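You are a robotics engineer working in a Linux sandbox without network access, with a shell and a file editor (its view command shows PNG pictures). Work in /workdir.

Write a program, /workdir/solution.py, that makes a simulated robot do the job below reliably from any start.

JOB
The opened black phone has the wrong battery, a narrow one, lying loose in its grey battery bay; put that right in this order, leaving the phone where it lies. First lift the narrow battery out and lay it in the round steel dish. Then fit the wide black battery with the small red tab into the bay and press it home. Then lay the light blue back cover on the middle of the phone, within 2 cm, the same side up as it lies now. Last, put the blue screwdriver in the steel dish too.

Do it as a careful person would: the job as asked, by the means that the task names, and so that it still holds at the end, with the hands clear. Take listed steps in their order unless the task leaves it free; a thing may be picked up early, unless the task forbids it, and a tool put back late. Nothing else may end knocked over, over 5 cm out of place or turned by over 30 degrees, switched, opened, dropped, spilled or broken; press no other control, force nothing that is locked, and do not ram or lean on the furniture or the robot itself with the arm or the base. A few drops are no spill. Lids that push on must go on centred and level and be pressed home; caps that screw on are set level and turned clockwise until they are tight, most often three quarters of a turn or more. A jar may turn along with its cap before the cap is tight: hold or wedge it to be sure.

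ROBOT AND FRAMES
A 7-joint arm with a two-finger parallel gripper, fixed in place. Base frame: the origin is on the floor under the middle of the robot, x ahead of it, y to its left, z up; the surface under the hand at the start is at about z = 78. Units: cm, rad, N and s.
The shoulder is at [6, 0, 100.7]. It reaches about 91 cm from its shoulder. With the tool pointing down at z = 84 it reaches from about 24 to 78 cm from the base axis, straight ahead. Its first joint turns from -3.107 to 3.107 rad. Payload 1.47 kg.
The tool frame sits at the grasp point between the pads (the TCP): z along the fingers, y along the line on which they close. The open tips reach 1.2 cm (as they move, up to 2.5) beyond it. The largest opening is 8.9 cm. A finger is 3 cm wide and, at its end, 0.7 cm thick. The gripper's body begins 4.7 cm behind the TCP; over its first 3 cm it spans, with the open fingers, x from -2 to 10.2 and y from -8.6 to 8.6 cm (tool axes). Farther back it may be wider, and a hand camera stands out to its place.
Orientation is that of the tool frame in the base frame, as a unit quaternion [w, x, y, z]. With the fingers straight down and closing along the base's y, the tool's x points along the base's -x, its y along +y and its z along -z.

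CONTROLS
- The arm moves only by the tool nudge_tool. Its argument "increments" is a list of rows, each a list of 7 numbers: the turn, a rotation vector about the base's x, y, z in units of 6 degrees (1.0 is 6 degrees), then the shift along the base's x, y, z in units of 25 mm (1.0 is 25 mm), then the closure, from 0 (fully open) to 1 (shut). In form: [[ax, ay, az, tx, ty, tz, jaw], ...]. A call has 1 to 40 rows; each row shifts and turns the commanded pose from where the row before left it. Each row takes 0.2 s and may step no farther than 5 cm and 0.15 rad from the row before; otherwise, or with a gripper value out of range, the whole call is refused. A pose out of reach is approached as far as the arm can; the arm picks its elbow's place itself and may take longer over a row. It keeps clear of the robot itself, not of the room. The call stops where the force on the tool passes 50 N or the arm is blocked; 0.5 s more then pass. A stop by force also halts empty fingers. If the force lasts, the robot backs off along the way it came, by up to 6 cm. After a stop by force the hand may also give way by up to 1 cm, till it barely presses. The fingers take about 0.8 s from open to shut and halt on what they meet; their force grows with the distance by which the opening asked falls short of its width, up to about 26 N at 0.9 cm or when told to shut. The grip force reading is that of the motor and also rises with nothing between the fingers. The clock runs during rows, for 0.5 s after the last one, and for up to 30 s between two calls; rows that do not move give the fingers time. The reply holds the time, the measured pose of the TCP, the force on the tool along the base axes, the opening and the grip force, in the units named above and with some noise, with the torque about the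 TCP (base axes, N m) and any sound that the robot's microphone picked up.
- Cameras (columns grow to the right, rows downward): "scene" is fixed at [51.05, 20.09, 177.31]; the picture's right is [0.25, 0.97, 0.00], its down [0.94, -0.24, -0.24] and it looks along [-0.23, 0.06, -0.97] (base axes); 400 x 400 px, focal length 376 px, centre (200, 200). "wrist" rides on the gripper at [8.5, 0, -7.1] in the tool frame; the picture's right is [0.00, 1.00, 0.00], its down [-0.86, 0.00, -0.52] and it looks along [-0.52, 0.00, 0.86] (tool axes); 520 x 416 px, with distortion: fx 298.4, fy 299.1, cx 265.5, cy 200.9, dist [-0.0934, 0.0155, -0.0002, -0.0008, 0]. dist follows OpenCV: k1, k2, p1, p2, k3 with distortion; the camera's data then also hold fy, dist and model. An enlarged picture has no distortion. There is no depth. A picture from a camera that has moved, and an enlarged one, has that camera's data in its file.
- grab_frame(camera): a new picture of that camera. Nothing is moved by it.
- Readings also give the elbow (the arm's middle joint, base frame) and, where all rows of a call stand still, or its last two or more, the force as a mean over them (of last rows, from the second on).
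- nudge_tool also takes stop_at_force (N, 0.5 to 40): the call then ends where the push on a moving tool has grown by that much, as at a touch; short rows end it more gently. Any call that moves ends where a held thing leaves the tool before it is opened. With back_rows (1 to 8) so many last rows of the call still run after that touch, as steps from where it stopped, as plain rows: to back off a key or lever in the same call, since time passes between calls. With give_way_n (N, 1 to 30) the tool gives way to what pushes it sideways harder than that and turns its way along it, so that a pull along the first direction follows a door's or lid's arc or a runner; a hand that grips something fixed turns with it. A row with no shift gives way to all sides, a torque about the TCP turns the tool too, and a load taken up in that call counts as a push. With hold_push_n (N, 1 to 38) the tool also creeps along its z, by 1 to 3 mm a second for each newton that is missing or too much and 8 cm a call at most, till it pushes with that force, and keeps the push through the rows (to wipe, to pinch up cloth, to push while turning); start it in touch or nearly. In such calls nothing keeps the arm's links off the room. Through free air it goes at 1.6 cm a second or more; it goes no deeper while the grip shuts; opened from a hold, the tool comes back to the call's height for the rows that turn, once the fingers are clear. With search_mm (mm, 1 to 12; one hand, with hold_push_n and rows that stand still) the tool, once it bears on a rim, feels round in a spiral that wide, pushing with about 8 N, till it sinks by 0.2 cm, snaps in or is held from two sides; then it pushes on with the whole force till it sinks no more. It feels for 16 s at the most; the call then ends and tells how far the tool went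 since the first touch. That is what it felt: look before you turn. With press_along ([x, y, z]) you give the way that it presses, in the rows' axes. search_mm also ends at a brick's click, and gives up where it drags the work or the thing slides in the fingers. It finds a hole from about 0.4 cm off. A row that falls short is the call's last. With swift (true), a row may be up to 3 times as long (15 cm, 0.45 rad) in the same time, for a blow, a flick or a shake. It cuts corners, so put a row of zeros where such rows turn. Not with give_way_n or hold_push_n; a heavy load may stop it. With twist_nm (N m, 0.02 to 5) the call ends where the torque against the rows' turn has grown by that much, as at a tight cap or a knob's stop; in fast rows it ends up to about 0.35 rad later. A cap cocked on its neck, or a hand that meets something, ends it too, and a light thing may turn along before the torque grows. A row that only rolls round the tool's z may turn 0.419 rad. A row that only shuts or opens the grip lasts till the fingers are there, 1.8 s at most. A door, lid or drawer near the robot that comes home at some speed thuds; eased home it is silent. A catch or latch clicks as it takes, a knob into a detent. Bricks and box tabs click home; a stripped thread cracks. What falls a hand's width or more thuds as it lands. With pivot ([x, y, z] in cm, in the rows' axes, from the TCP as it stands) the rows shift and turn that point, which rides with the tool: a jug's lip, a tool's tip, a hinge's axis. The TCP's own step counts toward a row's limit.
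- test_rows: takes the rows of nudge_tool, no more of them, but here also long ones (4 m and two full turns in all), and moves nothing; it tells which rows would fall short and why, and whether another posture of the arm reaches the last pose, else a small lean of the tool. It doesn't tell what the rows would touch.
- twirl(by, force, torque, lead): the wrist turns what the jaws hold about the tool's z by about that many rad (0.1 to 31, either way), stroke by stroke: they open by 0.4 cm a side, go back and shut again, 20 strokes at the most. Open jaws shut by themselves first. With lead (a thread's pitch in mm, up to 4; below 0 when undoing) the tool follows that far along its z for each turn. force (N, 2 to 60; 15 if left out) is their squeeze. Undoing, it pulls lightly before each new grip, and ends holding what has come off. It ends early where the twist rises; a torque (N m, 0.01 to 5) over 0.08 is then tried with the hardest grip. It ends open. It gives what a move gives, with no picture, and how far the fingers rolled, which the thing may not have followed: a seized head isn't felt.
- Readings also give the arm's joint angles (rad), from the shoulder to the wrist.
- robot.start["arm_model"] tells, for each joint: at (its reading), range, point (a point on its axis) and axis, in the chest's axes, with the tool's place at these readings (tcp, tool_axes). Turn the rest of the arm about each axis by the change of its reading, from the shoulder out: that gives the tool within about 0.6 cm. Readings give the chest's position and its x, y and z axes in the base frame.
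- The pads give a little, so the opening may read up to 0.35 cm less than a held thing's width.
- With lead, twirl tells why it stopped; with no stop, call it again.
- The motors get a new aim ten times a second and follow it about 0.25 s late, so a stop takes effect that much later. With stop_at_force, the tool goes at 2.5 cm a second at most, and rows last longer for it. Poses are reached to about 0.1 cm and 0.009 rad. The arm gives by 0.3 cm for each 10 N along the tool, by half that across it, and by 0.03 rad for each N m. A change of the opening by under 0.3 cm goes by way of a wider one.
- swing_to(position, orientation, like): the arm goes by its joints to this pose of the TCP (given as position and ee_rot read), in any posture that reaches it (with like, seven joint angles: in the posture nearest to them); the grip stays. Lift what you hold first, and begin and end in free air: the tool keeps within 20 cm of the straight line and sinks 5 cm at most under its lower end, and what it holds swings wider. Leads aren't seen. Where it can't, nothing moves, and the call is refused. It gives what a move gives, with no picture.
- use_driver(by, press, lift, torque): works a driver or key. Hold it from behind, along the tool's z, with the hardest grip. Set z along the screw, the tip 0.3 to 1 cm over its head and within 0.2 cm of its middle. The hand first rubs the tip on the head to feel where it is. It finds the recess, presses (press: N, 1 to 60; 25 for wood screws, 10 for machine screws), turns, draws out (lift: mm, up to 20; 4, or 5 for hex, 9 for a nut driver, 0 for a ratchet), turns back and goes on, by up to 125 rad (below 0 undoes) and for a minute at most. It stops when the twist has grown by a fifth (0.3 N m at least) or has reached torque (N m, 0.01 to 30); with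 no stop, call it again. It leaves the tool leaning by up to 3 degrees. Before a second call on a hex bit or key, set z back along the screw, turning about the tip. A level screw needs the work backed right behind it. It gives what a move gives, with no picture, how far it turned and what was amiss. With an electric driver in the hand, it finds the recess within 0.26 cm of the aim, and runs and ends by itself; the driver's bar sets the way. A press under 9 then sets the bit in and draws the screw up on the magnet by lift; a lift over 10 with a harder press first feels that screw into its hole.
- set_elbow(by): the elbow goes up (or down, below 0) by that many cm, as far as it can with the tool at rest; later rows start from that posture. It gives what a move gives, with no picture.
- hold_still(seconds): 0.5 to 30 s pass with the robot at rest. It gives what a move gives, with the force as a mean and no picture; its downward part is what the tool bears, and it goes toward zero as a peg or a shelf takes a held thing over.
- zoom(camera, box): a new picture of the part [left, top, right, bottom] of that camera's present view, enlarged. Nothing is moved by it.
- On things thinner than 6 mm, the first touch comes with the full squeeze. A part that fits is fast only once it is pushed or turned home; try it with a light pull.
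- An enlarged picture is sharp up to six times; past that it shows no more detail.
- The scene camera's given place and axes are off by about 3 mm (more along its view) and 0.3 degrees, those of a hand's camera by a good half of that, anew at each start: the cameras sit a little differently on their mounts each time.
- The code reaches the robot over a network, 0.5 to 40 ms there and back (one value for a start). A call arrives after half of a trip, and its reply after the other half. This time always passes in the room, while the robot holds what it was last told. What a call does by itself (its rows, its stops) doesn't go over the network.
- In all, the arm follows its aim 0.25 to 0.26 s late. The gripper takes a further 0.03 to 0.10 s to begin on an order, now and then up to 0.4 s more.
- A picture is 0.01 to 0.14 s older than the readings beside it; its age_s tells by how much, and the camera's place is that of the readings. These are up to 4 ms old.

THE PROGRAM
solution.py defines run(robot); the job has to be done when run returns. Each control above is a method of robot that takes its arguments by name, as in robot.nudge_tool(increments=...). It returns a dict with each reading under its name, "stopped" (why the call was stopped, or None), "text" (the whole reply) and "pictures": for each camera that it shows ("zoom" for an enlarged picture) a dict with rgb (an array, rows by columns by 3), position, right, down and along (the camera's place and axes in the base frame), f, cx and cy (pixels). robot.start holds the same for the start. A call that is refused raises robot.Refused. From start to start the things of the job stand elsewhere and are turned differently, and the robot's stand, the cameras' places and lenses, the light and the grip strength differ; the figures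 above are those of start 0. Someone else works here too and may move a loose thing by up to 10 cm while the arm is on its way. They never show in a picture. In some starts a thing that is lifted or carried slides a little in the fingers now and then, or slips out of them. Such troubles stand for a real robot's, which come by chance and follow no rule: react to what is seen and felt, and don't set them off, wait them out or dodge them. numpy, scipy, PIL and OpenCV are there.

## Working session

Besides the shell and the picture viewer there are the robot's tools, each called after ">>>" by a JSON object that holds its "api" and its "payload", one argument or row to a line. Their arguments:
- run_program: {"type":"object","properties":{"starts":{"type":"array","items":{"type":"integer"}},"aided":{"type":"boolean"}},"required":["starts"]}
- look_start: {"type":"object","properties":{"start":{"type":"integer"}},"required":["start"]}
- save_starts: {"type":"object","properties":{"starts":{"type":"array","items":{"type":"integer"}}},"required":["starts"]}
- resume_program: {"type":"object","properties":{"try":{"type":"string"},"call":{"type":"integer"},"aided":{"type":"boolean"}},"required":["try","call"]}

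Start 0 reads:
time_s: 0.0
position: [17.36, 38.32, 98.31]
ee_rot: [0.0, 0.0, 1.0, 0.0]
contact_force: [0.4, 0.1, 0.6]
ft_torque: [0.01, -0.01, 0.02]
width: 8.87
grasp_force: 0.0
joint angles: [1.297, -0.243, -0.014, 2.25, -0.003, 1.136, -1.857]
elbow: [5.57, -1.91, 130.5]
chest position: [0.01, 0.01, 100.69]
chest axes: [[1.0, 0.0004, 0.0], [-0.0004, 1.0, 0.0], [0.0, 0.0, 1.0]]
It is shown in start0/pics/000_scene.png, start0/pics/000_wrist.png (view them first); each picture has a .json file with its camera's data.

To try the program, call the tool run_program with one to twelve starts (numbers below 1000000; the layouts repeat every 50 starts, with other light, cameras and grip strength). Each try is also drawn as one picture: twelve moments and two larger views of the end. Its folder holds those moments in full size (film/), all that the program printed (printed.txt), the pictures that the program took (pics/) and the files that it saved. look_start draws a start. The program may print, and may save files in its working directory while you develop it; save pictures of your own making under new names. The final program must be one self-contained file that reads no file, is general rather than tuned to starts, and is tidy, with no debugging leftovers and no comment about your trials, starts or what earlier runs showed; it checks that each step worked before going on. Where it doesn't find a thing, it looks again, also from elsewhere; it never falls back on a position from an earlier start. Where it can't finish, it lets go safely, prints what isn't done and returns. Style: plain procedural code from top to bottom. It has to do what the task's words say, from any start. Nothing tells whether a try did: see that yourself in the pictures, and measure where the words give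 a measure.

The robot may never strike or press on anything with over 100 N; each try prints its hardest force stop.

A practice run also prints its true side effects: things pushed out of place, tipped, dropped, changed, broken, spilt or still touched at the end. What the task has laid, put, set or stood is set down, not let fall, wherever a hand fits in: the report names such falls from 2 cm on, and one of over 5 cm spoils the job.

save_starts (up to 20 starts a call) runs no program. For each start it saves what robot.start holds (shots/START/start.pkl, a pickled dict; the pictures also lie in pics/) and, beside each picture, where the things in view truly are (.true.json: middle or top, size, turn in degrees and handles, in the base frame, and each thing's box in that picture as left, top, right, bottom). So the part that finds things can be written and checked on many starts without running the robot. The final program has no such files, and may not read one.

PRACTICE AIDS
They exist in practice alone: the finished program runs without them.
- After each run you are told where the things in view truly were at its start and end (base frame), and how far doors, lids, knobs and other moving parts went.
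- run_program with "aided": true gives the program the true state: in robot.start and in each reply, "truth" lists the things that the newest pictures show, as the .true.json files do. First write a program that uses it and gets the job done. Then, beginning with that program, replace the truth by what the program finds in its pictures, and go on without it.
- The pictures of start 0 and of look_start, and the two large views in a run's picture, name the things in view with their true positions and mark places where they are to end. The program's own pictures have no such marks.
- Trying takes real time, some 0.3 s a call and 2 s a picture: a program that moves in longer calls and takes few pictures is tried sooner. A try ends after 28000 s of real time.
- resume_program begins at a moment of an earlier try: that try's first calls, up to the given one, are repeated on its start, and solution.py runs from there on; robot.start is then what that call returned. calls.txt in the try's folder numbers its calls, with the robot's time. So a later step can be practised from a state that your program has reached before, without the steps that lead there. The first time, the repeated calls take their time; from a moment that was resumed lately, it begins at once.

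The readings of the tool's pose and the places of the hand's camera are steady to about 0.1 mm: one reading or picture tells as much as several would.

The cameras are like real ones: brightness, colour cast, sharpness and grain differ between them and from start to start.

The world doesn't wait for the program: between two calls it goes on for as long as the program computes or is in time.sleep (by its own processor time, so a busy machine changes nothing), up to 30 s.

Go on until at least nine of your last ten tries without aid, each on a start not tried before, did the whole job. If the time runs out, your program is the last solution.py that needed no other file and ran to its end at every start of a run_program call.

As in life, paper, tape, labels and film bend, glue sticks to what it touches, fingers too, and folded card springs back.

```bash
cd /workdir; ls -laR . | head -50; cat start0/pics/*.json; nproc; python3 -V
```

```text
.:
total 16
drwxr-xr-x  4 agent agent 4096 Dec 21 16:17 .
drwxr-xr-x 22 root  root  4096 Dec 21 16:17 ..
drwxr-xr-x  2 agent agent 4096 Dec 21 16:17 pics
drwxr-xr-x  3 agent agent 4096 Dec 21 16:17 start0

./pics:
total 8
drwxr-xr-x 2 agent agent 4096 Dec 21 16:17 .
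drwxr-xr-x 4 agent agent 4096 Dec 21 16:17 ..

./start0:
total 12
drwxr-xr-x 3 agent agent 4096 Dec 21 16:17 .
drwxr-xr-x 4 agent agent 4096 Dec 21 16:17 ..
drwxr-xr-x 2 agent agent 4096 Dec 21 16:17 pics

./start0/pics:
total 552
drwxr-xr-x 2 agent agent   4096 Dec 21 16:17 .
drwxr-xr-x 3 agent agent   4096 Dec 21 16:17 ..
-rw-r--r-- 1 agent agent    194 Jan  1  1970 000_scene.json
-rw-r--r-- 1 agent agent 266167 Jan  1  1970 000_scene.png
-rw-r--r-- 1 agent agent    272 Jan  1  1970 000_wrist.json
-rw-r--r-- 1 agent agent 280821 Jan  1  1970 000_wrist.png
{"position": [51.05, 20.09, 177.31], "right": [0.2472, 0.969, 0.0], "down": [0.9412, -0.2401, -0.2376], "along": [-0.2302, 0.0587, -0.9714], "f": 375.9, "cx": 200.0, "cy": 200.0, "age_s": 0.065}{"position": [8.88, 38.33, 105.44], "right": [0.0004, 1.0, 0.0009], "down": [0.8563, -0.0009, 0.5164], "along": [0.5164, 0.0005, -0.8563], "f": 298.4, "cx": 265.5, "cy": 200.9, "fy": 299.1, "dist": [-0.0934, 0.0155, -0.0002, -0.0008, 0], "model": "radial", "age_s": 0.021}2
Python 3.13.15
```

View /workdir/start0/pics/000_scene.png

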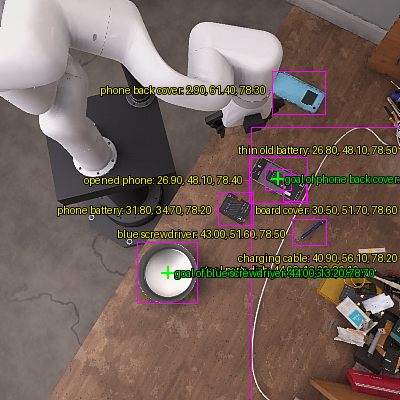

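View /workdir/start0/pics/000_wrist.png

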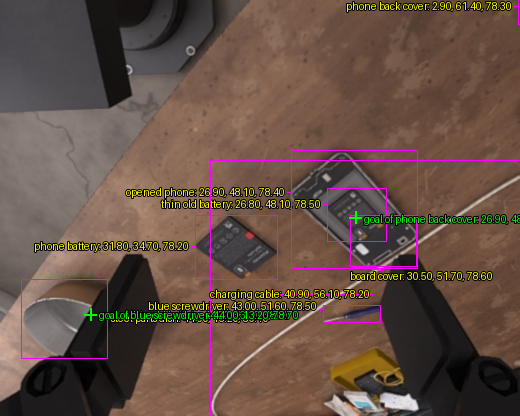

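>>> {"api": "save_starts", "payload": {
  "starts": [0,1,2,3,4,5,6,7,8,9,10,11,12,13,14,15,16,17,18,19]
}}

```text
shots/0: start.pkl, pics/000_scene.true.json, pics/000_wrist.true.json
shots/1: start.pkl, pics/000_scene.true.json, pics/000_wrist.true.json
shots/2: start.pkl, pics/000_scene.true.json, pics/000_wrist.true.json
shots/3: start.pkl, pics/000_scene.true.json, pics/000_wrist.true.json
shots/4: start.pkl, pics/000_scene.true.json, pics/000_wrist.true.json
shots/5: start.pkl, pics/000_scene.true.json, pics/000_wrist.true.json
shots/6: start.pkl, pics/000_scene.true.json, pics/000_wrist.true.json
shots/7: start.pkl, pics/000_scene.true.json, pics/000_wrist.true.json
shots/8: start.pkl, pics/000_scene.true.json, pics/000_wrist.true.json
shots/9: start.pkl, pics/000_scene.true.json, pics/000_wrist.true.json
shots/10: start.pkl, pics/000_scene.true.json, pics/000_wrist.true.json
shots/11: start.pkl, pics/000_scene.true.json, pics/000_wrist.true.json
shots/12: start.pkl, pics/000_scene.true.json, pics/000_wrist.true.json
shots/13: start.pkl, pics/000_scene.true.json, pics/000_wrist.true.json
shots/14: start.pkl, pics/000_scene.true.json, pics/000_wrist.true.json
shots/15: start.pkl, pics/000_scene.true.json, pics/000_wrist.true.json
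shots/16: start.pkl, pics/000_scene.true.json, pics/000_wrist.true.json
shots/17: start.pkl, pics/000_scene.true.json, pics/000_wrist.true.json
shots/18: start.pkl, pics/000_scene.true.json, pics/000_wrist.true.json
shots/19: start.pkl, pics/000_scene.true.json, pics/000_wrist.true.json
```

>>> {"api": "look_start", "payload": {
  "start": 1
}}

```text
time_s: 0.0
position: [46.05, -4.89, 99.01]
ee_rot: [0.0, 0.0, 1.0, 0.0]
contact_force: [-0.8, 0.1, 0.2]
ft_torque: [0.01, 0.01, -0.02]
width: 8.9
grasp_force: 0.1
joint angles: [-1.641, -0.887, 1.136, 2.157, 0.784, 1.492, 2.36]
elbow: [12.36, 20.8, 120.89]
chest position: [0.0, -0.01, 100.7]
chest axes: [[1.0, -0.0002, 0.0], [0.0002, 1.0, 0.0], [0.0, 0.0, 1.0]]
pictures: runs/002_start1/pics/000_scene.png, runs/002_start1/pics/000_wrist.png
```

```bash
cd /workdir; ls -R shots/0; cat shots/0/pics/*.true.json; python3 -c "
import pickle
d=pickle.load(open('shots/0/start.pkl','rb'))
for k,v in d.items():
    if k=='pictures':
        for c,p in v.items(): print(c,{a:(b if a!='rgb' else b.shape) for a,b in p.items()})
    else: print(k,v)
"
```

```text
shots/0:
pics
start.pkl

shots/0/pics:
000_scene.json
000_scene.png
000_scene.true.json
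000_wrist.json
000_wrist.png
000_wrist.true.json
{"time_s": 0.0, "things": [{"name": "thin old battery", "centre": [26.8, 48.1, 78.5], "size": [3.5, 6.1, 0.4], "yaw": -45.0, "tilt": 0, "foot_top_z": [78.3, 78.7], "box": [265, 169, 291, 190]}, {"name": "steel parts dish", "centre": [44.0, 13.2, 80.1], "size": [15.0, 14.6, 4.3], "yaw": 90.0, "tilt": 0, "foot_top_z": [78.0, 82.3], "box": [137, 242, 197, 303]}, {"name": "opened phone", "centre": [26.9, 48.1, 78.4], "size": [7.2, 14.6, 0.7], "yaw": -45.0, "tilt": 0, "foot_top_z": [78.0, 78.7], "box": [249, 157, 307, 203]}, {"name": "phone back cover", "centre": [2.9, 61.4, 78.3], "size": [7.6, 15.1, 0.6], "yaw": -45.0, "tilt": 0, "foot_top_z": [78.0, 78.6], "box": [272, 71, 325, 114]}, {"name": "blue screwdriver", "centre": [43.0, 51.6, 78.5], "size": [1.1, 11.2, 1.1], "yaw": 22.0, "tilt": 1, "foot_top_z": [77.8, 79.1], "box": [292, 219, 326, 245]}, {"name": "phone battery", "centre": [31.8, 34.7, 78.2], "size": [6.1, 7.4, 0.4], "yaw": -45.0, "tilt": 0, "foot_top_z": [78.0, 78.4], "box": [218, 192, 253, 225]}, {"name": "board cover", "centre": [30.5, 51.7, 78.6], "size": [6.8, 4.0, 0.2], "yaw": -45.0, "tilt": 0, "foot_top_z": [78.5, 78.7], "box": [283, 175, 306, 201]}, {"name": "charging cable", "centre": [40.9, 56.1, 78.2], "corners": [[34.2, 97.9, 78.7], [18.0, 75.4, 78.2], [71.2, 27.9, 78.2], [80.6, 31.1, 78.4]], "top_z": 78.7, "box": [251, 127, 400, 400]}]}{"time_s": 0.0, "things": [{"name": "thin old battery", "centre": [26.8, 48.1, 78.5], "size": [3.5, 6.1, 0.4], "yaw": -45.0, "tilt": 0, "foot_top_z": [78.3, 78.7], "box": [327, 188, 386, 241]}, {"name": "steel parts dish", "centre": [44.0, 13.2, 80.1], "size": [15.0, 14.6, 4.3], "yaw": 90.0, "tilt": 0, "foot_top_z": [78.0, 82.3], "box": [21, 279, 107, 358]}, {"name": "opened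 phone", "centre": [26.9, 48.1, 78.4], "size": [7.2, 14.6, 0.7], "yaw": -45.0, "tilt": 0, "foot_top_z": [78.0, 78.7], "box": [291, 150, 417, 268]}, {"name": "phone back cover", "centre": [2.9, 61.4, 78.3], "size": [7.6, 15.1, 0.6], "yaw": -45.0, "tilt": 0, "foot_top_z": [78.0, 78.6], "box": [518, -16, 536, 24]}, {"name": "blue screwdriver", "centre": [43.0, 51.6, 78.5], "size": [1.1, 11.2, 1.1], "yaw": 22.0, "tilt": 1, "foot_top_z": [77.8, 79.1], "box": [323, 305, 380, 322]}, {"name": "phone battery", "centre": [31.8, 34.7, 78.2], "size": [6.1, 7.4, 0.4], "yaw": -45.0, "tilt": 0, "foot_top_z": [78.0, 78.4], "box": [195, 215, 277, 279]}, {"name": "board cover", "centre": [30.5, 51.7, 78.6], "size": [6.8, 4.0, 0.2], "yaw": -45.0, "tilt": 0, "foot_top_z": [78.5, 78.7], "box": [350, 215, 416, 266]}, {"name": "charging cable", "centre": [40.9, 56.1, 78.2], "corners": [[34.2, 97.9, 78.7], [18.0, 75.4, 78.2], [71.2, 27.9, 78.2], [80.6, 31.1, 78.4]], "top_z": 78.7, "box": [210, 160, 543, 425]}]}stopped None
text time_s: 0.0
position: [17.36, 38.32, 98.31]
ee_rot: [0.0, 0.0, 1.0, 0.0]
contact_force: [0.4, 0.1, 0.6]
ft_torque: [0.01, -0.01, 0.02]
width: 8.87
grasp_force: 0.0
joint angles: [1.297, -0.243, -0.014, 2.25, -0.003, 1.136, -1.857]
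elbow: [5.57, -1.91, 130.5]
chest position: [0.01, 0.01, 100.69]
chest axes: [[1.0, 0.0004, 0.0], [-0.0004, 1.0, 0.0], [0.0, 0.0, 1.0]]
time_s 0.0
position [17.36, 38.32, 98.31]
ee_rot [0.0, 0.0, 1.0, 0.0]
contact_force [0.4, 0.1, 0.6]
ft_torque [0.01, -0.01, 0.02]
width 8.87
grasp_force 0.0
joint angles [1.297, -0.243, -0.014, 2.25, -0.003, 1.136, -1.857]
elbow [5.57, -1.91, 130.5]
chest position [0.01, 0.01, 100.69]
chest axes [[1.0, 0.0004, 0.0], [-0.0004, 1.0, 0.0], [0.0, 0.0, 1.0]]
scene {'position': array([ 51.05,  20.09, 177.31]), 'right': array([0.2472, 0.969 , 0.    ]), 'down': array([ 0.9412, -0.2401, -0.2376]), 'along': array([-0.2302,  0.0587, -0.9714]), 'f': 375.9, 'cx': 200.0, 'cy': 200.0, 'age_s': 0.065, 'rgb': (400, 400, 3)}
wrist {'position': array([  8.88,  38.33, 105.44]), 'right': array([4.e-04, 1.e+00, 9.e-04]), 'down': array([ 0.8563, -0.0009,  0.5164]), 'along': array([ 5.164e-01,  5.000e-04, -8.563e-01]), 'f': 298.4, 'cx': 265.5, 'cy': 200.9, 'fy': 299.1, 'dist': array([-0.0934,  0.0155, -0.0002, -0.0008,  0.    ]), 'model': 'radial', 'age_s': 0.021, 'rgb': (416, 520, 3)}
arm_model {'at': [1.29678, -0.2433, -0.01326, 2.24921, -0.00367, 1.13569, -1.85686], 'range': [[-3.05433, 3.05433], [-2.02458, 2.05949], [-3.05433, 3.05433], [-0.05236, 3.15905], [-3.05433, 3.05433], [-1.65806, 3.10669], [-3.05433, 3.05433]], 'point': [[6.0, 0.0, 0.0], [6.0, 0.0, 0.0], [4.09, -6.79, 28.44], [5.54, -1.91, 29.7], [15.23, 31.02, 22.29], [15.23, 31.02, 22.29], [17.37, 38.31, 12.59]], 'axis': [[0.0, 0.0, 1.0], [-0.9627, 0.2707, 0.0], [-0.0652, -0.2319, 0.9706], [-0.9591, 0.2831, 0.0032], [0.2554, 0.8701, -0.4215], [-0.9595, 0.2817, 0.0], [0.0, 0.0, -1.0]], 'slides': [False, False, False, False, False, False, False], 'tcp': [17.37, 38.31, -2.39], 'tool_axes': [[-1.0, -0.0005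, 0.0], [-0.0005, 1.0, 0.0], [0.0, 0.0, -1.0]]}
```

View /workdir/runs/002_start1/pics/000_scene.png

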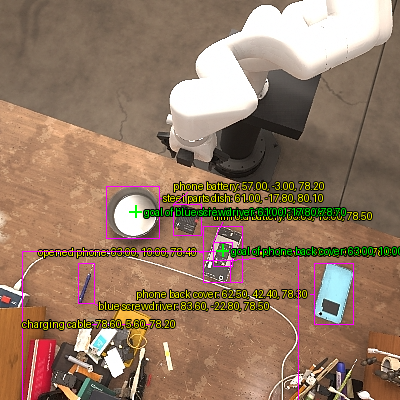

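>>> {"api": "save_starts", "payload": {
  "starts": [20,21,22,23,24,25,26,27,28,29,30,31,32,33,34,35,36,37,38,39]
}}

```text
shots/20: start.pkl, pics/000_scene.true.json, pics/000_wrist.true.json
shots/21: start.pkl, pics/000_scene.true.json, pics/000_wrist.true.json
shots/22: start.pkl, pics/000_scene.true.json, pics/000_wrist.true.json
shots/23: start.pkl, pics/000_scene.true.json, pics/000_wrist.true.json
shots/24: start.pkl, pics/000_scene.true.json, pics/000_wrist.true.json
shots/25: start.pkl, pics/000_scene.true.json, pics/000_wrist.true.json
shots/26: start.pkl, pics/000_scene.true.json, pics/000_wrist.true.json
shots/27: start.pkl, pics/000_scene.true.json, pics/000_wrist.true.json
shots/28: start.pkl, pics/000_scene.true.json, pics/000_wrist.true.json
shots/29: start.pkl, pics/000_scene.true.json, pics/000_wrist.true.json
shots/30: start.pkl, pics/000_scene.true.json, pics/000_wrist.true.json
shots/31: start.pkl, pics/000_scene.true.json, pics/000_wrist.true.json
shots/32: start.pkl, pics/000_scene.true.json, pics/000_wrist.true.json
shots/33: start.pkl, pics/000_scene.true.json, pics/000_wrist.true.json
shots/34: start.pkl, pics/000_scene.true.json, pics/000_wrist.true.json
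shots/35: start.pkl, pics/000_scene.true.json, pics/000_wrist.true.json
shots/36: start.pkl, pics/000_scene.true.json, pics/000_wrist.true.json
shots/37: start.pkl, pics/000_scene.true.json, pics/000_wrist.true.json
shots/38: start.pkl, pics/000_scene.true.json, pics/000_wrist.true.json
shots/39: start.pkl, pics/000_scene.true.json, pics/000_wrist.true.json
```

```bash
cd /workdir; mkdir -p dev; cat > dev/tab.py <<'E'
import json,pickle,numpy as np,cv2
ims=[];ws=[]
for s in range(40):
    d=pickle.load(open(f'shots/{s}/start.pkl','rb'))
    T={}
    for c in('scene','wrist'):
        for t in json.load(open(f'shots/{s}/pics/000_{c}.true.json'))['things']: T[t['name']]=t
    out=f'{s:2d} tcp {d["position"]} '
    for n,k in(('opened phone','P'),('thin old battery','o'),('phone battery','B'),('phone back cover','C'),('blue screwdriver','S'),('steel parts dish','D')):
        t=T.get(n)
        if t: out+=f'| {k} {t["centre"][0]:5.1f},{t["centre"][1]:5.1f} r{np.hypot(*t["centre"][:2]):3.0f} y{t["yaw"]:4.0f} '
        else: out+=f'| {k} none '
    print(out, T['opened phone']['foot_top_z'] if 'opened phone' in T else '', set(T)-{'opened phone','thin old battery','phone battery','phone back cover','blue screwdriver','steel parts dish','board cover','charging cable'})
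    im=d['pictures']['scene']['rgb'].copy(); cv2.putText(im,str(s),(5,20),0,0.7,(255,255,0),2); ims.append(im)
    im=d['pictures']['wrist']['rgb'].copy(); cv2.putText(im,str(s),(5,20),0,0.7,(255,255,0),2); ws.append(im)
for k in range(4):
    a=ims[k*12:k*12+12]
    while len(a)<12:a.append(a[0]*0)
    cv2.imwrite(f'dev/m{k}.png',np.vstack([np.hstack(a[i*4:i*4+4]) for i in range(3)])[...,::-1])
cv2.imwrite(f'dev/w0.png',np.vstack([np.hstack(ws[i*3:i*3+3]) for i in range(3)])[...,::-1])
E
python3 dev/tab.py
```

```text
 0 tcp [17.36, 38.32, 98.31] | P  26.9, 48.1 r 55 y -45 | o  26.8, 48.1 r 55 y -45 | B  31.8, 34.7 r 47 y -45 | C   2.9, 61.4 r 61 y -45 | S  43.0, 51.6 r 67 y  22 | D  44.0, 13.2 r 46 y  90  [78.0, 78.7] set()
 1 tcp [46.05, -4.89, 99.01] | P  63.0, 10.0 r 64 y -90 | o  63.0, 10.0 r 64 y -90 | B  57.0, -3.0 r 57 y -90 | C  62.5, 42.4 r 76 y -90 | S  83.6,-22.8 r 87 y -86 | D  61.0,-17.8 r 64 y-167  [78.0, 78.7] set()
 2 tcp [11.25, 34.0, 104.67] | P  37.5, 44.6 r 58 y -45 | o  37.4, 44.5 r 58 y -45 | B  42.4, 31.1 r 53 y -45 | C   6.8, 62.4 r 63 y -45 | S  31.0, 35.2 r 47 y-139 | D  65.5,  7.5 r 66 y-163  [78.0, 78.7] {'usb plug'}
 3 tcp [37.95, 9.72, 105.84] | P  53.0, 15.0 r 55 y -90 | o  53.0, 15.0 r 55 y -90 | B  47.0,  2.0 r 47 y -90 | C  48.6, 52.8 r 72 y -90 | S  66.6, -7.7 r 67 y -67 | D  45.1,-25.2 r 52 y  56  [78.0, 78.7] set()
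 4 tcp [21.97, 31.78, 103.13] | P  37.5, 51.6 r 64 y -45 | o  37.4, 51.6 r 64 y -45 | B  42.4, 38.2 r 57 y -45 | C  27.6, 57.6 r 64 y -45 | S  54.0, 59.0 r 80 y -48 | D  46.3, 20.3 r 51 y 146  [78.0, 78.7] set()
 5 tcp [17.54, 41.32, 100.56] | P  33.9, 48.1 r 59 y -45 | o  33.9, 48.1 r 59 y -45 | B  38.9, 34.7 r 52 y -45 | C  10.4, 62.5 r 63 y -45 | S  26.8, 54.3 r 61 y   1 | D  60.4, 19.1 r 63 y -57  [78.0, 78.7] set()
 6 tcp [18.05, 44.93, 106.93] | P  33.9, 55.2 r 65 y -45 | o  33.9, 55.1 r 65 y -45 | B  38.9, 41.7 r 57 y -45 | C   3.9, 71.3 r 71 y -45 | S  56.9, 50.0 r 76 y -23 | D  59.5, 24.6 r 64 y 126  [78.0, 78.7] {'thick usb cable', 'earbud', 'usb plug'}
 7 tcp [30.46, 27.14, 101.93] | P  30.4, 51.6 r 60 y -45 | o  30.4, 51.6 r 60 y -45 | B  35.4, 38.2 r 52 y -45 | C   4.9, 54.7 r 55 y -45 | S  30.0, 28.4 r 41 y-124 | D  47.0, 19.0 r 51 y-150  [78.0, 78.7] set()
 8 tcp [13.05, 48.2, 107.42] | P  26.9, 48.1 r 55 y -45 | o  26.8, 48.1 r 55 y -45 | B  31.8, 34.7 r 47 y -45 | C   4.3, 55.2 r 55 y -45 | S  48.6, 42.5 r 65 y-125 | D  55.9, 15.2 r 58 y  -5  [78.0, 78.7] set()
 9 tcp [33.25, 37.2, 101.27] | P  30.4, 51.6 r 60 y -45 | o  30.4, 51.6 r 60 y -45 | B  35.3, 38.2 r 52 y -45 | C  12.8, 57.6 r 59 y -45 | S  56.1, 51.9 r 76 y-139 | D  53.9, 18.3 r 57 y-109  [78.0, 78.7] {'yellow parts tray', 'short old battery', 'rubber band'}
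10 tcp [44.4, 29.64, 98.89] | P  33.9, 41.0 r 53 y -45 | o  33.9, 41.0 r 53 y -45 | B  38.9, 27.6 r 48 y -45 | C   9.4, 47.0 r 48 y -45 | S  47.3, 42.2 r 63 y -91 | D  64.3,  3.7 r 64 y-149  [78.0, 78.7] {'yellow parts tray', 'short old battery', 'rubber band', 'phone power button', 'speaker frame', 'tape scrap', 'spares case'}
11 tcp [46.27, -1.17, 96.72] | P  33.9, 41.0 r 53 y -45 | o  33.9, 41.0 r 53 y -45 | B  38.9, 27.6 r 48 y -45 | C  23.2, 49.9 r 55 y -45 | S  46.9, 49.9 r 68 y 142 | D  56.8, 18.4 r 60 y -47  [78.0, 78.7] set()
12 tcp [11.86, 43.44, 99.25] | P  33.9, 41.0 r 53 y -45 | o  33.9, 41.0 r 53 y -45 | B  38.9, 27.6 r 48 y -45 | C  11.1, 58.6 r 60 y -45 | S  53.9, 42.0 r 68 y -71 | D  56.9,  0.9 r 57 y 158  [78.0, 78.7] {'flex cable', 'black tweezers', 'shield can', 'fine tweezers', 'tape scrap'}
13 tcp [13.03, 43.83, 99.82] | P  33.9, 48.1 r 59 y -45 | o  33.9, 48.1 r 59 y -45 | B  38.9, 34.7 r 52 y -45 | C  11.4, 67.0 r 68 y -45 | S  43.9, 55.6 r 71 y  72 | D  62.8, 10.2 r 64 y-124  [78.0, 78.7] set()
14 tcp [17.78, 39.41, 101.77] | P  33.9, 48.1 r 59 y -45 | o  33.9, 48.1 r 59 y -45 | B  38.9, 34.7 r 52 y -45 | C   9.6, 73.3 r 74 y -45 | S  68.8, 38.6 r 79 y -45 | D  66.5,  9.2 r 67 y-139  [78.0, 78.7] set()
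15 tcp [44.71, 12.02, 102.96] | P  33.9, 48.1 r 59 y -45 | o  33.9, 48.1 r 59 y -45 | B  38.9, 34.7 r 52 y -45 | C   9.7, 61.3 r 62 y -45 | S  44.0, 41.2 r 60 y-168 | D  45.0, 19.2 r 49 y  53  [78.0, 78.7] set()
16 tcp [14.56, 38.82, 107.07] | P  37.5, 51.6 r 64 y -45 | o  37.4, 51.6 r 64 y -45 | B  42.4, 38.2 r 57 y -45 | C   4.4, 69.2 r 69 y -45 | S  58.0, 64.9 r 87 y-143 | D  62.5, 22.8 r 67 y 180  [78.0, 78.7] {'usb plug'}
17 tcp [20.16, 38.93, 104.7] | P  33.9, 48.1 r 59 y -45 | o  33.9, 48.1 r 59 y -45 | B  38.9, 34.7 r 52 y -45 | C   4.6, 62.7 r 63 y -45 | S  68.0, 36.4 r 77 y -93 | D  55.4,  3.4 r 56 y 136  [78.0, 78.7] set()
18 tcp [8.68, 46.84, 101.35] | P  30.4, 44.6 r 54 y -45 | o  30.4, 44.5 r 54 y -45 | B  35.3, 31.1 r 47 y -45 | C   5.9, 54.6 r 55 y -45 | S  54.8, 41.9 r 69 y-113 | D  48.7, 24.7 r 55 y 145  [78.0, 78.7] {'tape scrap', 'flex cable', 'fine tweezers'}
19 tcp [46.02, 4.78, 99.06] | P  37.5, 44.6 r 58 y -45 | o  37.4, 44.5 r 58 y -45 | B  42.4, 31.1 r 53 y -45 | C  29.7, 29.0 r 42 y -45 | S  62.3, 39.1 r 74 y  16 | D  57.9,  7.3 r 58 y-112  [78.0, 78.7] set()
20 tcp [37.39, 13.15, 100.24] | P  33.9, 48.1 r 59 y -45 | o  33.9, 48.1 r 59 y -45 | B  38.9, 34.6 r 52 y -45 | C   6.5, 54.9 r 55 y -45 | S  49.8, 54.3 r 74 y-110 | D  60.7,  6.1 r 61 y 113  [78.0, 78.7] set()
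21 tcp [4.73, 47.91, 99.2] | P  33.9, 48.1 r 59 y -45 | o  33.9, 48.1 r 59 y -45 | B  38.9, 34.7 r 52 y -45 | C  10.9, 60.0 r 61 y -45 | S  66.1, 29.9 r 73 y -78 | D  60.3,  7.2 r 61 y-123  [78.0, 78.7] set()
22 tcp [14.98, 47.82, 97.99] | P  26.9, 48.1 r 55 y -45 | o  26.8, 48.1 r 55 y -45 | B  31.8, 34.7 r 47 y -45 | C   1.7, 61.0 r 61 y -45 | S  53.9, 40.8 r 68 y-108 | D  56.5,  4.3 r 57 y 147  [78.0, 78.7] {'flex cable', 'black tweezers', 'shield can', 'fine tweezers', 'tape scrap'}
23 tcp [26.63, 36.41, 107.51] | P  30.4, 51.6 r 60 y -45 | o  30.4, 51.6 r 60 y -45 | B  35.3, 38.2 r 52 y -45 | C   6.9, 74.8 r 75 y -45 | S  60.2, 37.2 r 71 y-126 | D  61.4, 10.2 r 62 y  33  [78.0, 78.7] set()
24 tcp [40.8, 34.42, 106.74] | P  30.4, 44.6 r 54 y -45 | o  30.4, 44.5 r 54 y -45 | B  35.3, 31.1 r 47 y -45 | C  21.7, 30.3 r 37 y -45 | S  35.2, 57.5 r 67 y 156 | D  52.2, 18.1 r 55 y  45  [78.0, 78.7] {'yellow parts tray', 'short old battery', 'rubber band', 'speaker frame', 'tape scrap', 'label backing strip', 'spares case'}
25 tcp [30.26, 41.57, 101.49] | P  33.9, 48.1 r 59 y -45 | o  33.9, 48.1 r 59 y -45 | B  38.9, 34.7 r 52 y -45 | C   1.6, 59.9 r 60 y -45 | S  64.9, 35.5 r 74 y-125 | D  55.8, 11.5 r 57 y  49  [78.0, 78.7] {'label backing strip', 'rubber band'}
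26 tcp [12.21, 38.16, 102.65] | P  33.9, 48.1 r 59 y -45 | o  33.9, 48.1 r 59 y -45 | B  38.9, 34.7 r 52 y -45 | C  17.0, 49.1 r 52 y -45 | S  53.1, 21.2 r 57 y-112 | D  66.7,  9.8 r 67 y  26  [78.0, 78.7] set()
27 tcp [10.83, 48.01, 102.55] | P  30.4, 44.6 r 54 y -45 | o  30.4, 44.5 r 54 y -45 | B  35.3, 31.1 r 47 y -45 | C   1.7, 52.0 r 52 y -45 | S  40.1, 39.8 r 56 y 110 | D  50.2, 24.1 r 56 y -56  [78.0, 78.7] {'flex cable', 'black tweezers', 'shield can', 'fine tweezers', 'tape scrap'}
28 tcp [44.32, 16.06, 101.37] | P  37.5, 44.6 r 58 y -45 | o  37.4, 44.5 r 58 y -45 | B  42.4, 31.1 r 53 y -45 | C  15.0, 54.0 r 56 y -45 | S  29.4, 32.8 r 44 y -63 | D  55.0, 10.2 r 56 y-157  [78.0, 78.7] {'phone power button'}
29 tcp [24.77, 27.82, 105.9] | P  33.9, 55.2 r 65 y -45 | o  33.9, 55.1 r 65 y -45 | B  38.9, 41.7 r 57 y -45 | C  16.4, 49.8 r 52 y -45 | S  65.1, 42.5 r 78 y  69 | D  69.1, 16.9 r 71 y -76  [78.0, 78.7] set()
30 tcp [36.59, 13.94, 102.04] | P  41.0, 48.1 r 63 y -45 | o  41.0, 48.1 r 63 y -45 | B  45.9, 34.7 r 58 y -45 | C  14.5, 71.3 r 73 y -45 | S  35.0, 35.2 r 50 y -43 | D  64.6, 15.1 r 66 y -76  [78.0, 78.7] set()
31 tcp [37.3, 11.96, 106.01] | P  37.5, 44.6 r 58 y -45 | o  37.4, 44.5 r 58 y -45 | B  42.4, 31.1 r 53 y -45 | C  17.0, 62.0 r 64 y -45 | S  51.2, 30.1 r 59 y -51 | D  64.9,  4.1 r 65 y -39  [78.0, 78.7] set()
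32 tcp [3.92, 52.15, 99.14] | P  33.9, 48.1 r 59 y -45 | o  33.9, 48.1 r 59 y -45 | B  38.9, 34.6 r 52 y -45 | C   2.8, 68.0 r 68 y -45 | S  59.8, 44.8 r 75 y 121 | D  63.4, 10.6 r 64 y -73  [78.0, 78.7] {'masking tape roll', 'flex cable'}
33 tcp [44.05, 26.85, 101.16] | P  37.5, 51.6 r 64 y -45 | o  37.4, 51.6 r 64 y -45 | B  42.4, 38.2 r 57 y -45 | C  21.1, 53.3 r 57 y -45 | S  32.3, 35.6 r 48 y-101 | D  48.7, 24.6 r 55 y -48  [78.0, 78.7] {'phone power button'}
34 tcp [45.89, 6.14, 103.16] | P  37.5, 44.6 r 58 y -45 | o  37.4, 44.5 r 58 y -45 | B  42.4, 31.1 r 53 y -45 | C  24.8, 48.9 r 55 y -45 | S  35.8, 20.1 r 41 y-145 | D  54.6, 24.2 r 60 y-137  [78.0, 78.7] set()
35 tcp [36.47, 36.23, 101.21] | P  41.0, 48.1 r 63 y -45 | o  41.0, 48.1 r 63 y -45 | B  45.9, 34.7 r 58 y -45 | C  15.3, 73.8 r 75 y -45 | S  76.6, 36.4 r 85 y  75 | D  68.1, 16.8 r 70 y 103  [78.0, 78.7] {'earbud', 'usb plug'}
36 tcp [9.98, 34.34, 101.79] | P  41.0, 48.1 r 63 y -45 | o  41.0, 48.1 r 63 y -45 | B  45.9, 34.7 r 58 y -45 | C  18.6, 54.9 r 58 y -45 | S  63.6, 38.5 r 74 y  55 | D  59.7,  9.9 r 61 y -36  [78.0, 78.7] set()
37 tcp [-0.27, 35.8, 101.11] | P  33.9, 55.2 r 65 y -45 | o  33.9, 55.1 r 65 y -45 | B none | C   4.9, 80.7 r 81 y -45 | S  39.4, 64.8 r 76 y-137 | D  61.6, 22.7 r 66 y 176  [78.0, 78.7] set()
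38 tcp [31.33, 27.0, 100.14] | P  33.9, 48.1 r 59 y -45 | o  33.9, 48.1 r 59 y -45 | B  38.9, 34.6 r 52 y -45 | C   8.3, 54.6 r 55 y -45 | S  51.7, 45.8 r 69 y-136 | D  54.9, 21.5 r 59 y 109  [78.0, 78.7] set()
39 tcp [42.74, 5.97, 105.86] | P  33.9, 48.1 r 59 y -45 | o  33.9, 48.1 r 59 y -45 | B  38.9, 34.7 r 52 y -45 | C  12.3, 63.9 r 65 y -45 | S  59.0, 35.0 r 69 y  38 | D  54.4, 14.8 r 56 y  92  [78.0, 78.7] set()
```

View /workdir/dev/m0.png

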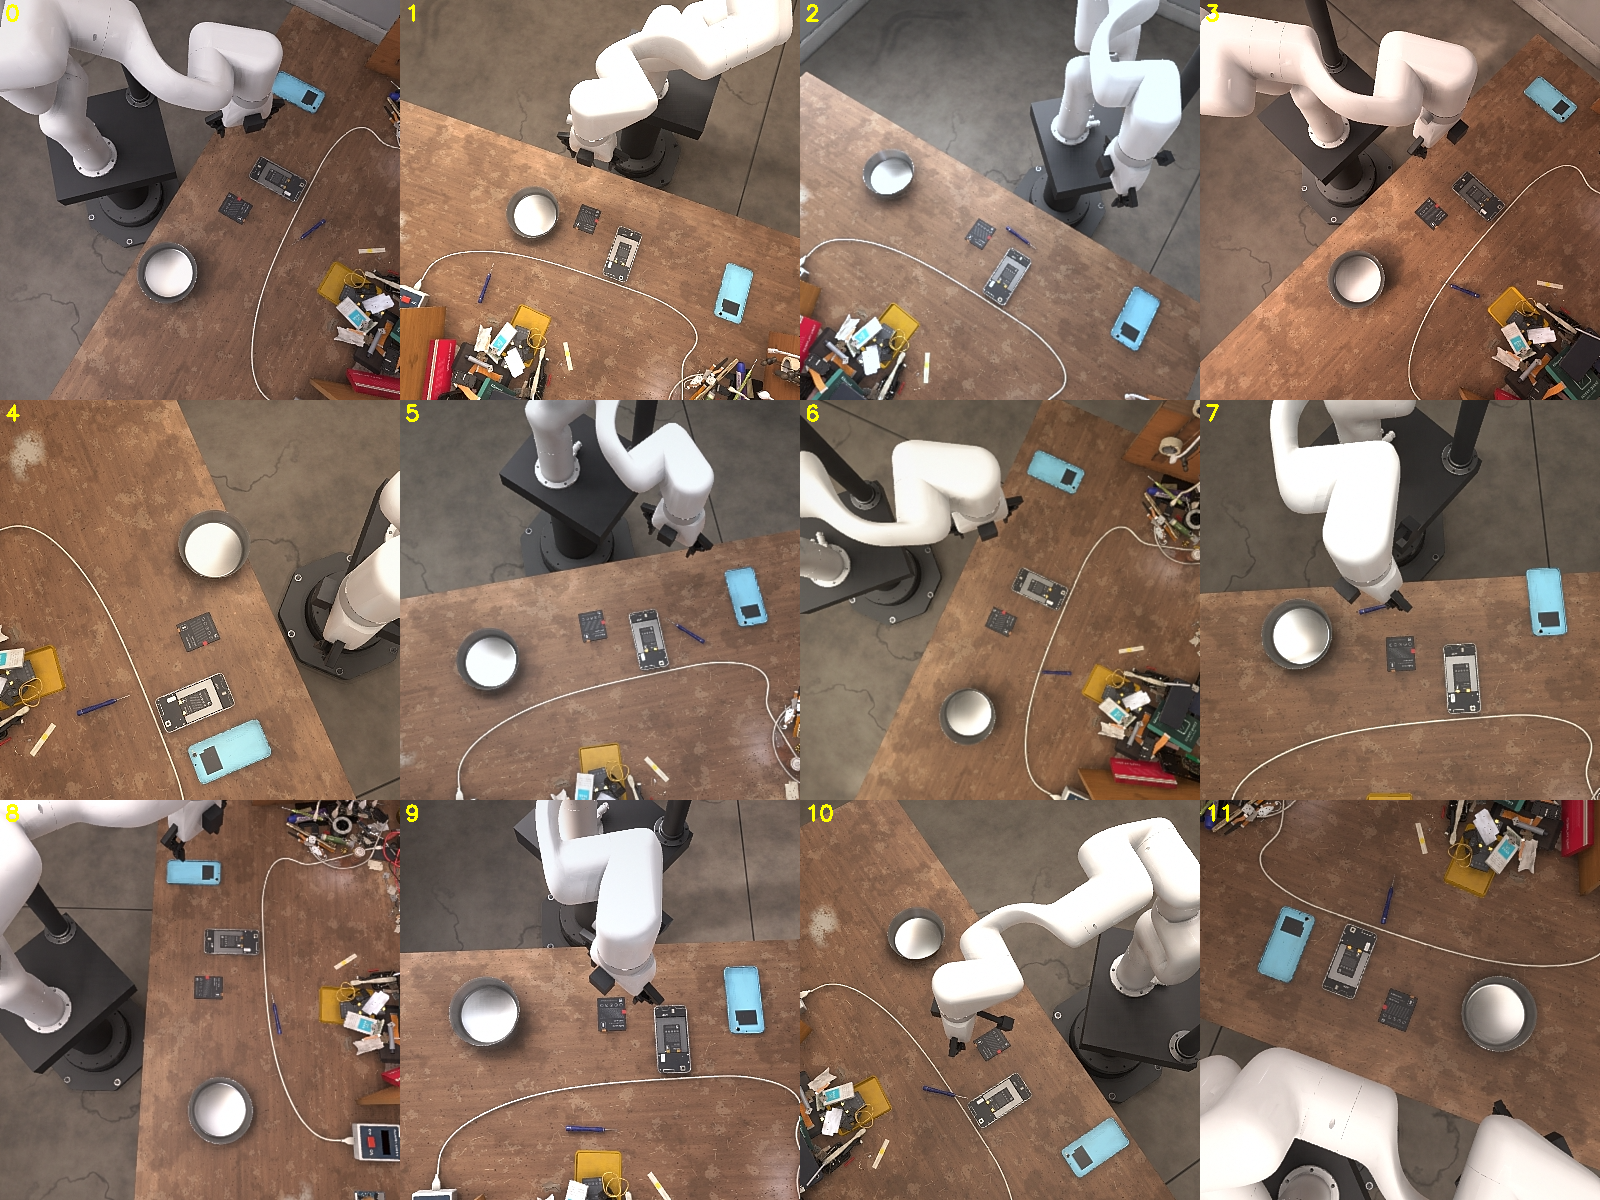

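```bash
cd /workdir; cat > dev/lib0.py <<'E'
import numpy as np, cv2, pickle
from scipy.spatial.transform import Rotation as Rot
def pose(r):
    q=r['ee_rot']; return np.array(r['position'],float), Rot.from_quat([q[1],q[2],q[3],q[0]]).as_matrix()
def down(yaw,lean=0.0):
    # tool -x points along yaw
    c,s=np.cos(yaw),np.sin(yaw)
    R=np.array([[-c,-s,0],[-s,c,0],[0,0,-1.0]])
    return R@Rot.from_rotvec([0,lean,0]).as_matrix()
S={}
def rows_to(p,R,jaw,step=4.0,turn=0.13):
    p0,R0=pose(S['r'])
    d=np.array(p)-p0; w=Rot.from_matrix(R@R0.T).as_rotvec()
    n=int(max(1,np.ceil(np.linalg.norm(d)/step),np.ceil(np.linalg.norm(w)/turn)))
    return [[*(w/n/np.radians(6)),*(d/n/2.5),jaw] for i in range(n)]
def go(robot,p,R,jaw,step=4.0,**k):
    rows=[[float(x) for x in r] for r in rows_to(p,R,jaw,step)]
    for i in range(0,len(rows),40):
        S['r']=robot.nudge_tool(increments=rows[i:i+40],**k)
    r=S['r']
    print('go',np.round(p,2),'->',r['position'],r['stopped'],r['contact_force'],r['width'],r['grasp_force'])
    return r
def truth(r):
    return {t['name']:t for t in r['truth']}
E
cat dev/lib0.py > solution.py; cat >> solution.py <<'E'
def run(robot):
    S['r']=robot.start
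    print(type(robot.start['truth']), str(robot.start['truth'])[:300])
    T=truth(robot.start)
    ph=np.array(T['opened phone']['centre']); yaw=np.radians(T['opened phone']['yaw']+90)
    def over(c,h,yaw,lean):
        R=down(yaw,lean); along=R@np.array([-0.52,0,0.86])
        cam=np.array(c)-along*h
        p=cam-R@np.array([8.5,0,-7.1])
        return go(robot,p,R,0.0)
    r=over(ph,20,yaw,0.54); print(r['text']); print(r.keys(), r['pictures'].keys())
    z=robot.zoom(camera='wrist',box=[130,70,400,340]); print({k:v for k,v in z['pictures']['zoom'].items() if k!='rgb'},z['pictures']['zoom']['rgb'].shape, z.keys())
    z=robot.zoom(camera='wrist',box=[195,130,335,270]); print({k:v for k,v in z['pictures']['zoom'].items() if k!='rgb'},z['pictures']['zoom']['rgb'].shape)
    over(ph,20,yaw,0)
    robot.zoom(camera='wrist',box=[150,90,380,320])
    over(T['phone battery']['centre'],20,yaw,0.54)
    robot.zoom(camera='wrist',box=[195,130,335,270])
    over(T['phone back cover']['centre'],20,yaw,0.3)
    robot.zoom(camera='wrist',box=[130,70,400,340])
    over(T['blue screwdriver']['centre'],20,yaw,0.3)
    robot.zoom(camera='wrist',box=[160,100,370,310])
    over(T['steel parts dish']['centre'],25,yaw,0.3)
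    robot.zoom(camera='wrist',box=[130,70,400,340])
    z=robot.zoom(camera='scene',box=[240,140,320,220]); print({k:v for k,v in z['pictures']['zoom'].items() if k!='rgb'},z['pictures']['zoom']['rgb'].shape)
E
```

```text
(no output)
```

>>> {"api": "run_program", "payload": {
  "starts": [0],
  "aided": true
}}

```text
start 0: the program ran to its end; ended at 14 s after 14 calls; force stops 0; side effects: none; picture: runs/004_start0/film.png
truly, at the start (base frame, cm): thin old battery middle [26.8, 48.1, 78.5], turned -45.0 degrees; steel parts dish middle [44.0, 13.2, 80.1], turned 90.0 degrees; opened phone middle [26.9, 48.1, 78.4], turned -45.0 degrees; phone back cover middle [2.9, 61.4, 78.3], turned -45.0 degrees; blue screwdriver middle [43.0, 51.6, 78.5], turned 22.0 degrees; phone battery middle [31.8, 34.7, 78.2], turned -45.0 degrees; board cover middle [30.5, 51.7, 78.6], turned -45.0 degrees; charging cable middle [40.9, 56.1, 78.2]
truly, at the end (base frame, cm): thin old battery middle [26.8, 48.1, 78.5], turned -45.0 degrees; steel parts dish middle [44.0, 13.2, 80.1], turned 90.0 degrees; opened phone middle [26.9, 48.1, 78.4], turned -45.0 degrees; phone back cover middle [2.9, 61.4, 78.3], turned -45.0 degrees; blue screwdriver middle [43.0, 51.6, 78.5], turned 22.0 degrees; phone battery middle [31.8, 34.7, 78.2], turned -45.0 degrees; phone power button middle [30.3, 46.3, 78.4], slid to -0.0 (shut 0.0, open 0.1); board cover middle [30.5, 51.7, 78.6], turned -45.0 degrees
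truly, parts that move: phone power button slides from 0 (shut) to 1 (open) mm: -0 at the start, -0 to -0 on the way, -0 at the end
<class 'list'> [{'name': 'thin old battery', 'centre': [26.8, 48.1, 78.5], 'size': [3.5, 6.1, 0.4], 'yaw': -45.0, 'tilt': 0, 'foot_top_z': [78.3, 78.7]}, {'name': 'steel parts dish', 'centre': [44.0, 13.2, 80.1], 'size': [15.0, 14.6, 4.3], 'yaw': 90.0, 'tilt': 0, 'foot_top_z': [78.0, 82.3]}, {'name': 'opened phone
go [29.42 50.62 88.04] -> [29.48, 50.54, 88.14] None [0.5, 0.0, -0.9] 8.87 0.1
time_s: 2.4
position: [29.48, 50.54, 88.14]
ee_rot: [-0.246, -0.367, 0.891, -0.101]
contact_force: [0.5, 0.0, -0.9]
ft_torque: [-0.01, 0.01, -0.05]
width: 8.87
grasp_force: 0.1
joint angles: [1.077, 0.89, -0.021, 0.96, 0.162, 1.812, -2.866]
elbow: [18.34, 23.08, 115.13]
joints allow a turn about the tool's z of: [6.283, -0.175]
chest position: [0.01, 0.02, 100.69]
chest axes: [[1.0, 0.0, 0.0], [0.0, 1.0, 0.0], [0.0, 0.0, 1.0]]
dict_keys(['stopped', 'text', 'time_s', 'position', 'ee_rot', 'contact_force', 'ft_torque', 'width', 'grasp_force', 'joint angles', 'elbow', "joints allow a turn about the tool's z of", 'chest position', 'chest axes', 'truth', 'pictures']) dict_keys([])
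{'position': array([26.88, 47.94, 98.66]), 'right': array([-0.703 ,  0.7112,  0.0011]), 'down': array([0.7112, 0.703 , 0.005 ]), 'along': array([ 0.0028,  0.0043, -1.    ]), 'f': 444.2, 'cx': 260.4, 'cy': 201.9, 'age_s': 0.043} (417, 520, 3) dict_keys(['stopped', 'text', '1.49 times; it has an f, cx and cy of its own', 'truth', 'pictures'])
{'position': array([26.87, 47.93, 98.66]), 'right': array([-0.7027,  0.7115,  0.0009]), 'down': array([0.7115, 0.7027, 0.0052]), 'along': array([ 0.0031,  0.0043, -1.    ]), 'f': 882.0, 'cx': 261.3, 'cy': 211.2, 'age_s': 0.023} (417, 520, 3)
go [25.56 46.76 88.5 ] -> [25.43, 46.78, 88.38] None [0.6, -0.2, -0.2] 8.87 0.0
go [34.32 37.22 87.84] -> [34.35, 37.45, 87.87] None [0.3, -0.3, -0.4] 8.87 0.1
go [ 3.73 62.23 88.51] -> [3.67, 62.04, 88.56] None [-0.1, 0.4, 0.8] 8.87 0.0
go [43.83 52.43 88.71] -> [40.47, 53.25, 88.62] None [0.1, 0.2, 0.2] 8.87 0.1
go [43.97 13.17 95.19] -> [43.69, 13.08, 95.34] None [0.1, -0.5, 0.3] 8.87 0.1
{'position': array([ 51.05,  20.09, 177.31]), 'right': array([0.2472, 0.969 , 0.    ]), 'down': array([ 0.9412, -0.2401, -0.2376]), 'along': array([-0.2302,  0.0587, -0.9714]), 'f': 1879.4, 'cx': -200.0, 'cy': 300.0, 'age_s': 0.067} (400, 400, 3)
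```

```bash
cd /workdir; ls runs/004_start0 runs/004_start0/pics; cat runs/004_start0/calls.txt | cut -c1-200; cat > dev/mont.py <<'E'
import sys,cv2,numpy as np
out=sys.argv[1]; n=int(sys.argv[2]); fs=sys.argv[3:]
ims=[cv2.imread(f) for f in fs]
H=max(i.shape[0] for i in ims);W=max(i.shape[1] for i in ims)
ims=[cv2.copyMakeBorder(i,0,H-i.shape[0],0,W-i.shape[1],0) for i in ims]
for i,f in zip(ims,fs): cv2.putText(i,'/'.join(f.split('/')[1::2])[-34:],(4,14),0,0.45,(0,255,255),1)
while len(ims)%n: ims.append(ims[0]*0)
cv2.imwrite(out,np.vstack([np.hstack(ims[i:i+n]) for i in range(0,len(ims),n)]))
E
python3 dev/mont.py dev/v.png 3 runs/004_start0/pics/*zoom*.png
```

```text
runs/004_start0:
calls.txt
film
film.png
pics
printed.txt
solution.py

runs/004_start0/pics:
000_scene.json
000_scene.png
000_wrist.json
000_wrist.png
002_zoom.json
002_zoom.png
003_zoom.json
003_zoom.png
005_zoom.json
005_zoom.png
008_zoom.json
008_zoom.png
010_zoom.json
010_zoom.png
013_zoom.json
013_zoom.png
015_zoom.json
015_zoom.png
016_zoom.json
016_zoom.png
1 2.4 s nudge_tool
2 2.4 s zoom
3 2.5 s zoom
4 4.0 s nudge_tool
5 4.0 s zoom
6 5.5 s nudge_tool
7 5.5 s zoom
8 8.0 s nudge_tool
9 8.0 s zoom
10 10.9 s nudge_tool
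11 10.9 s zoom
12 14.1 s nudge_tool
13 14.1 s zoom
14 14.1 s zoom
```

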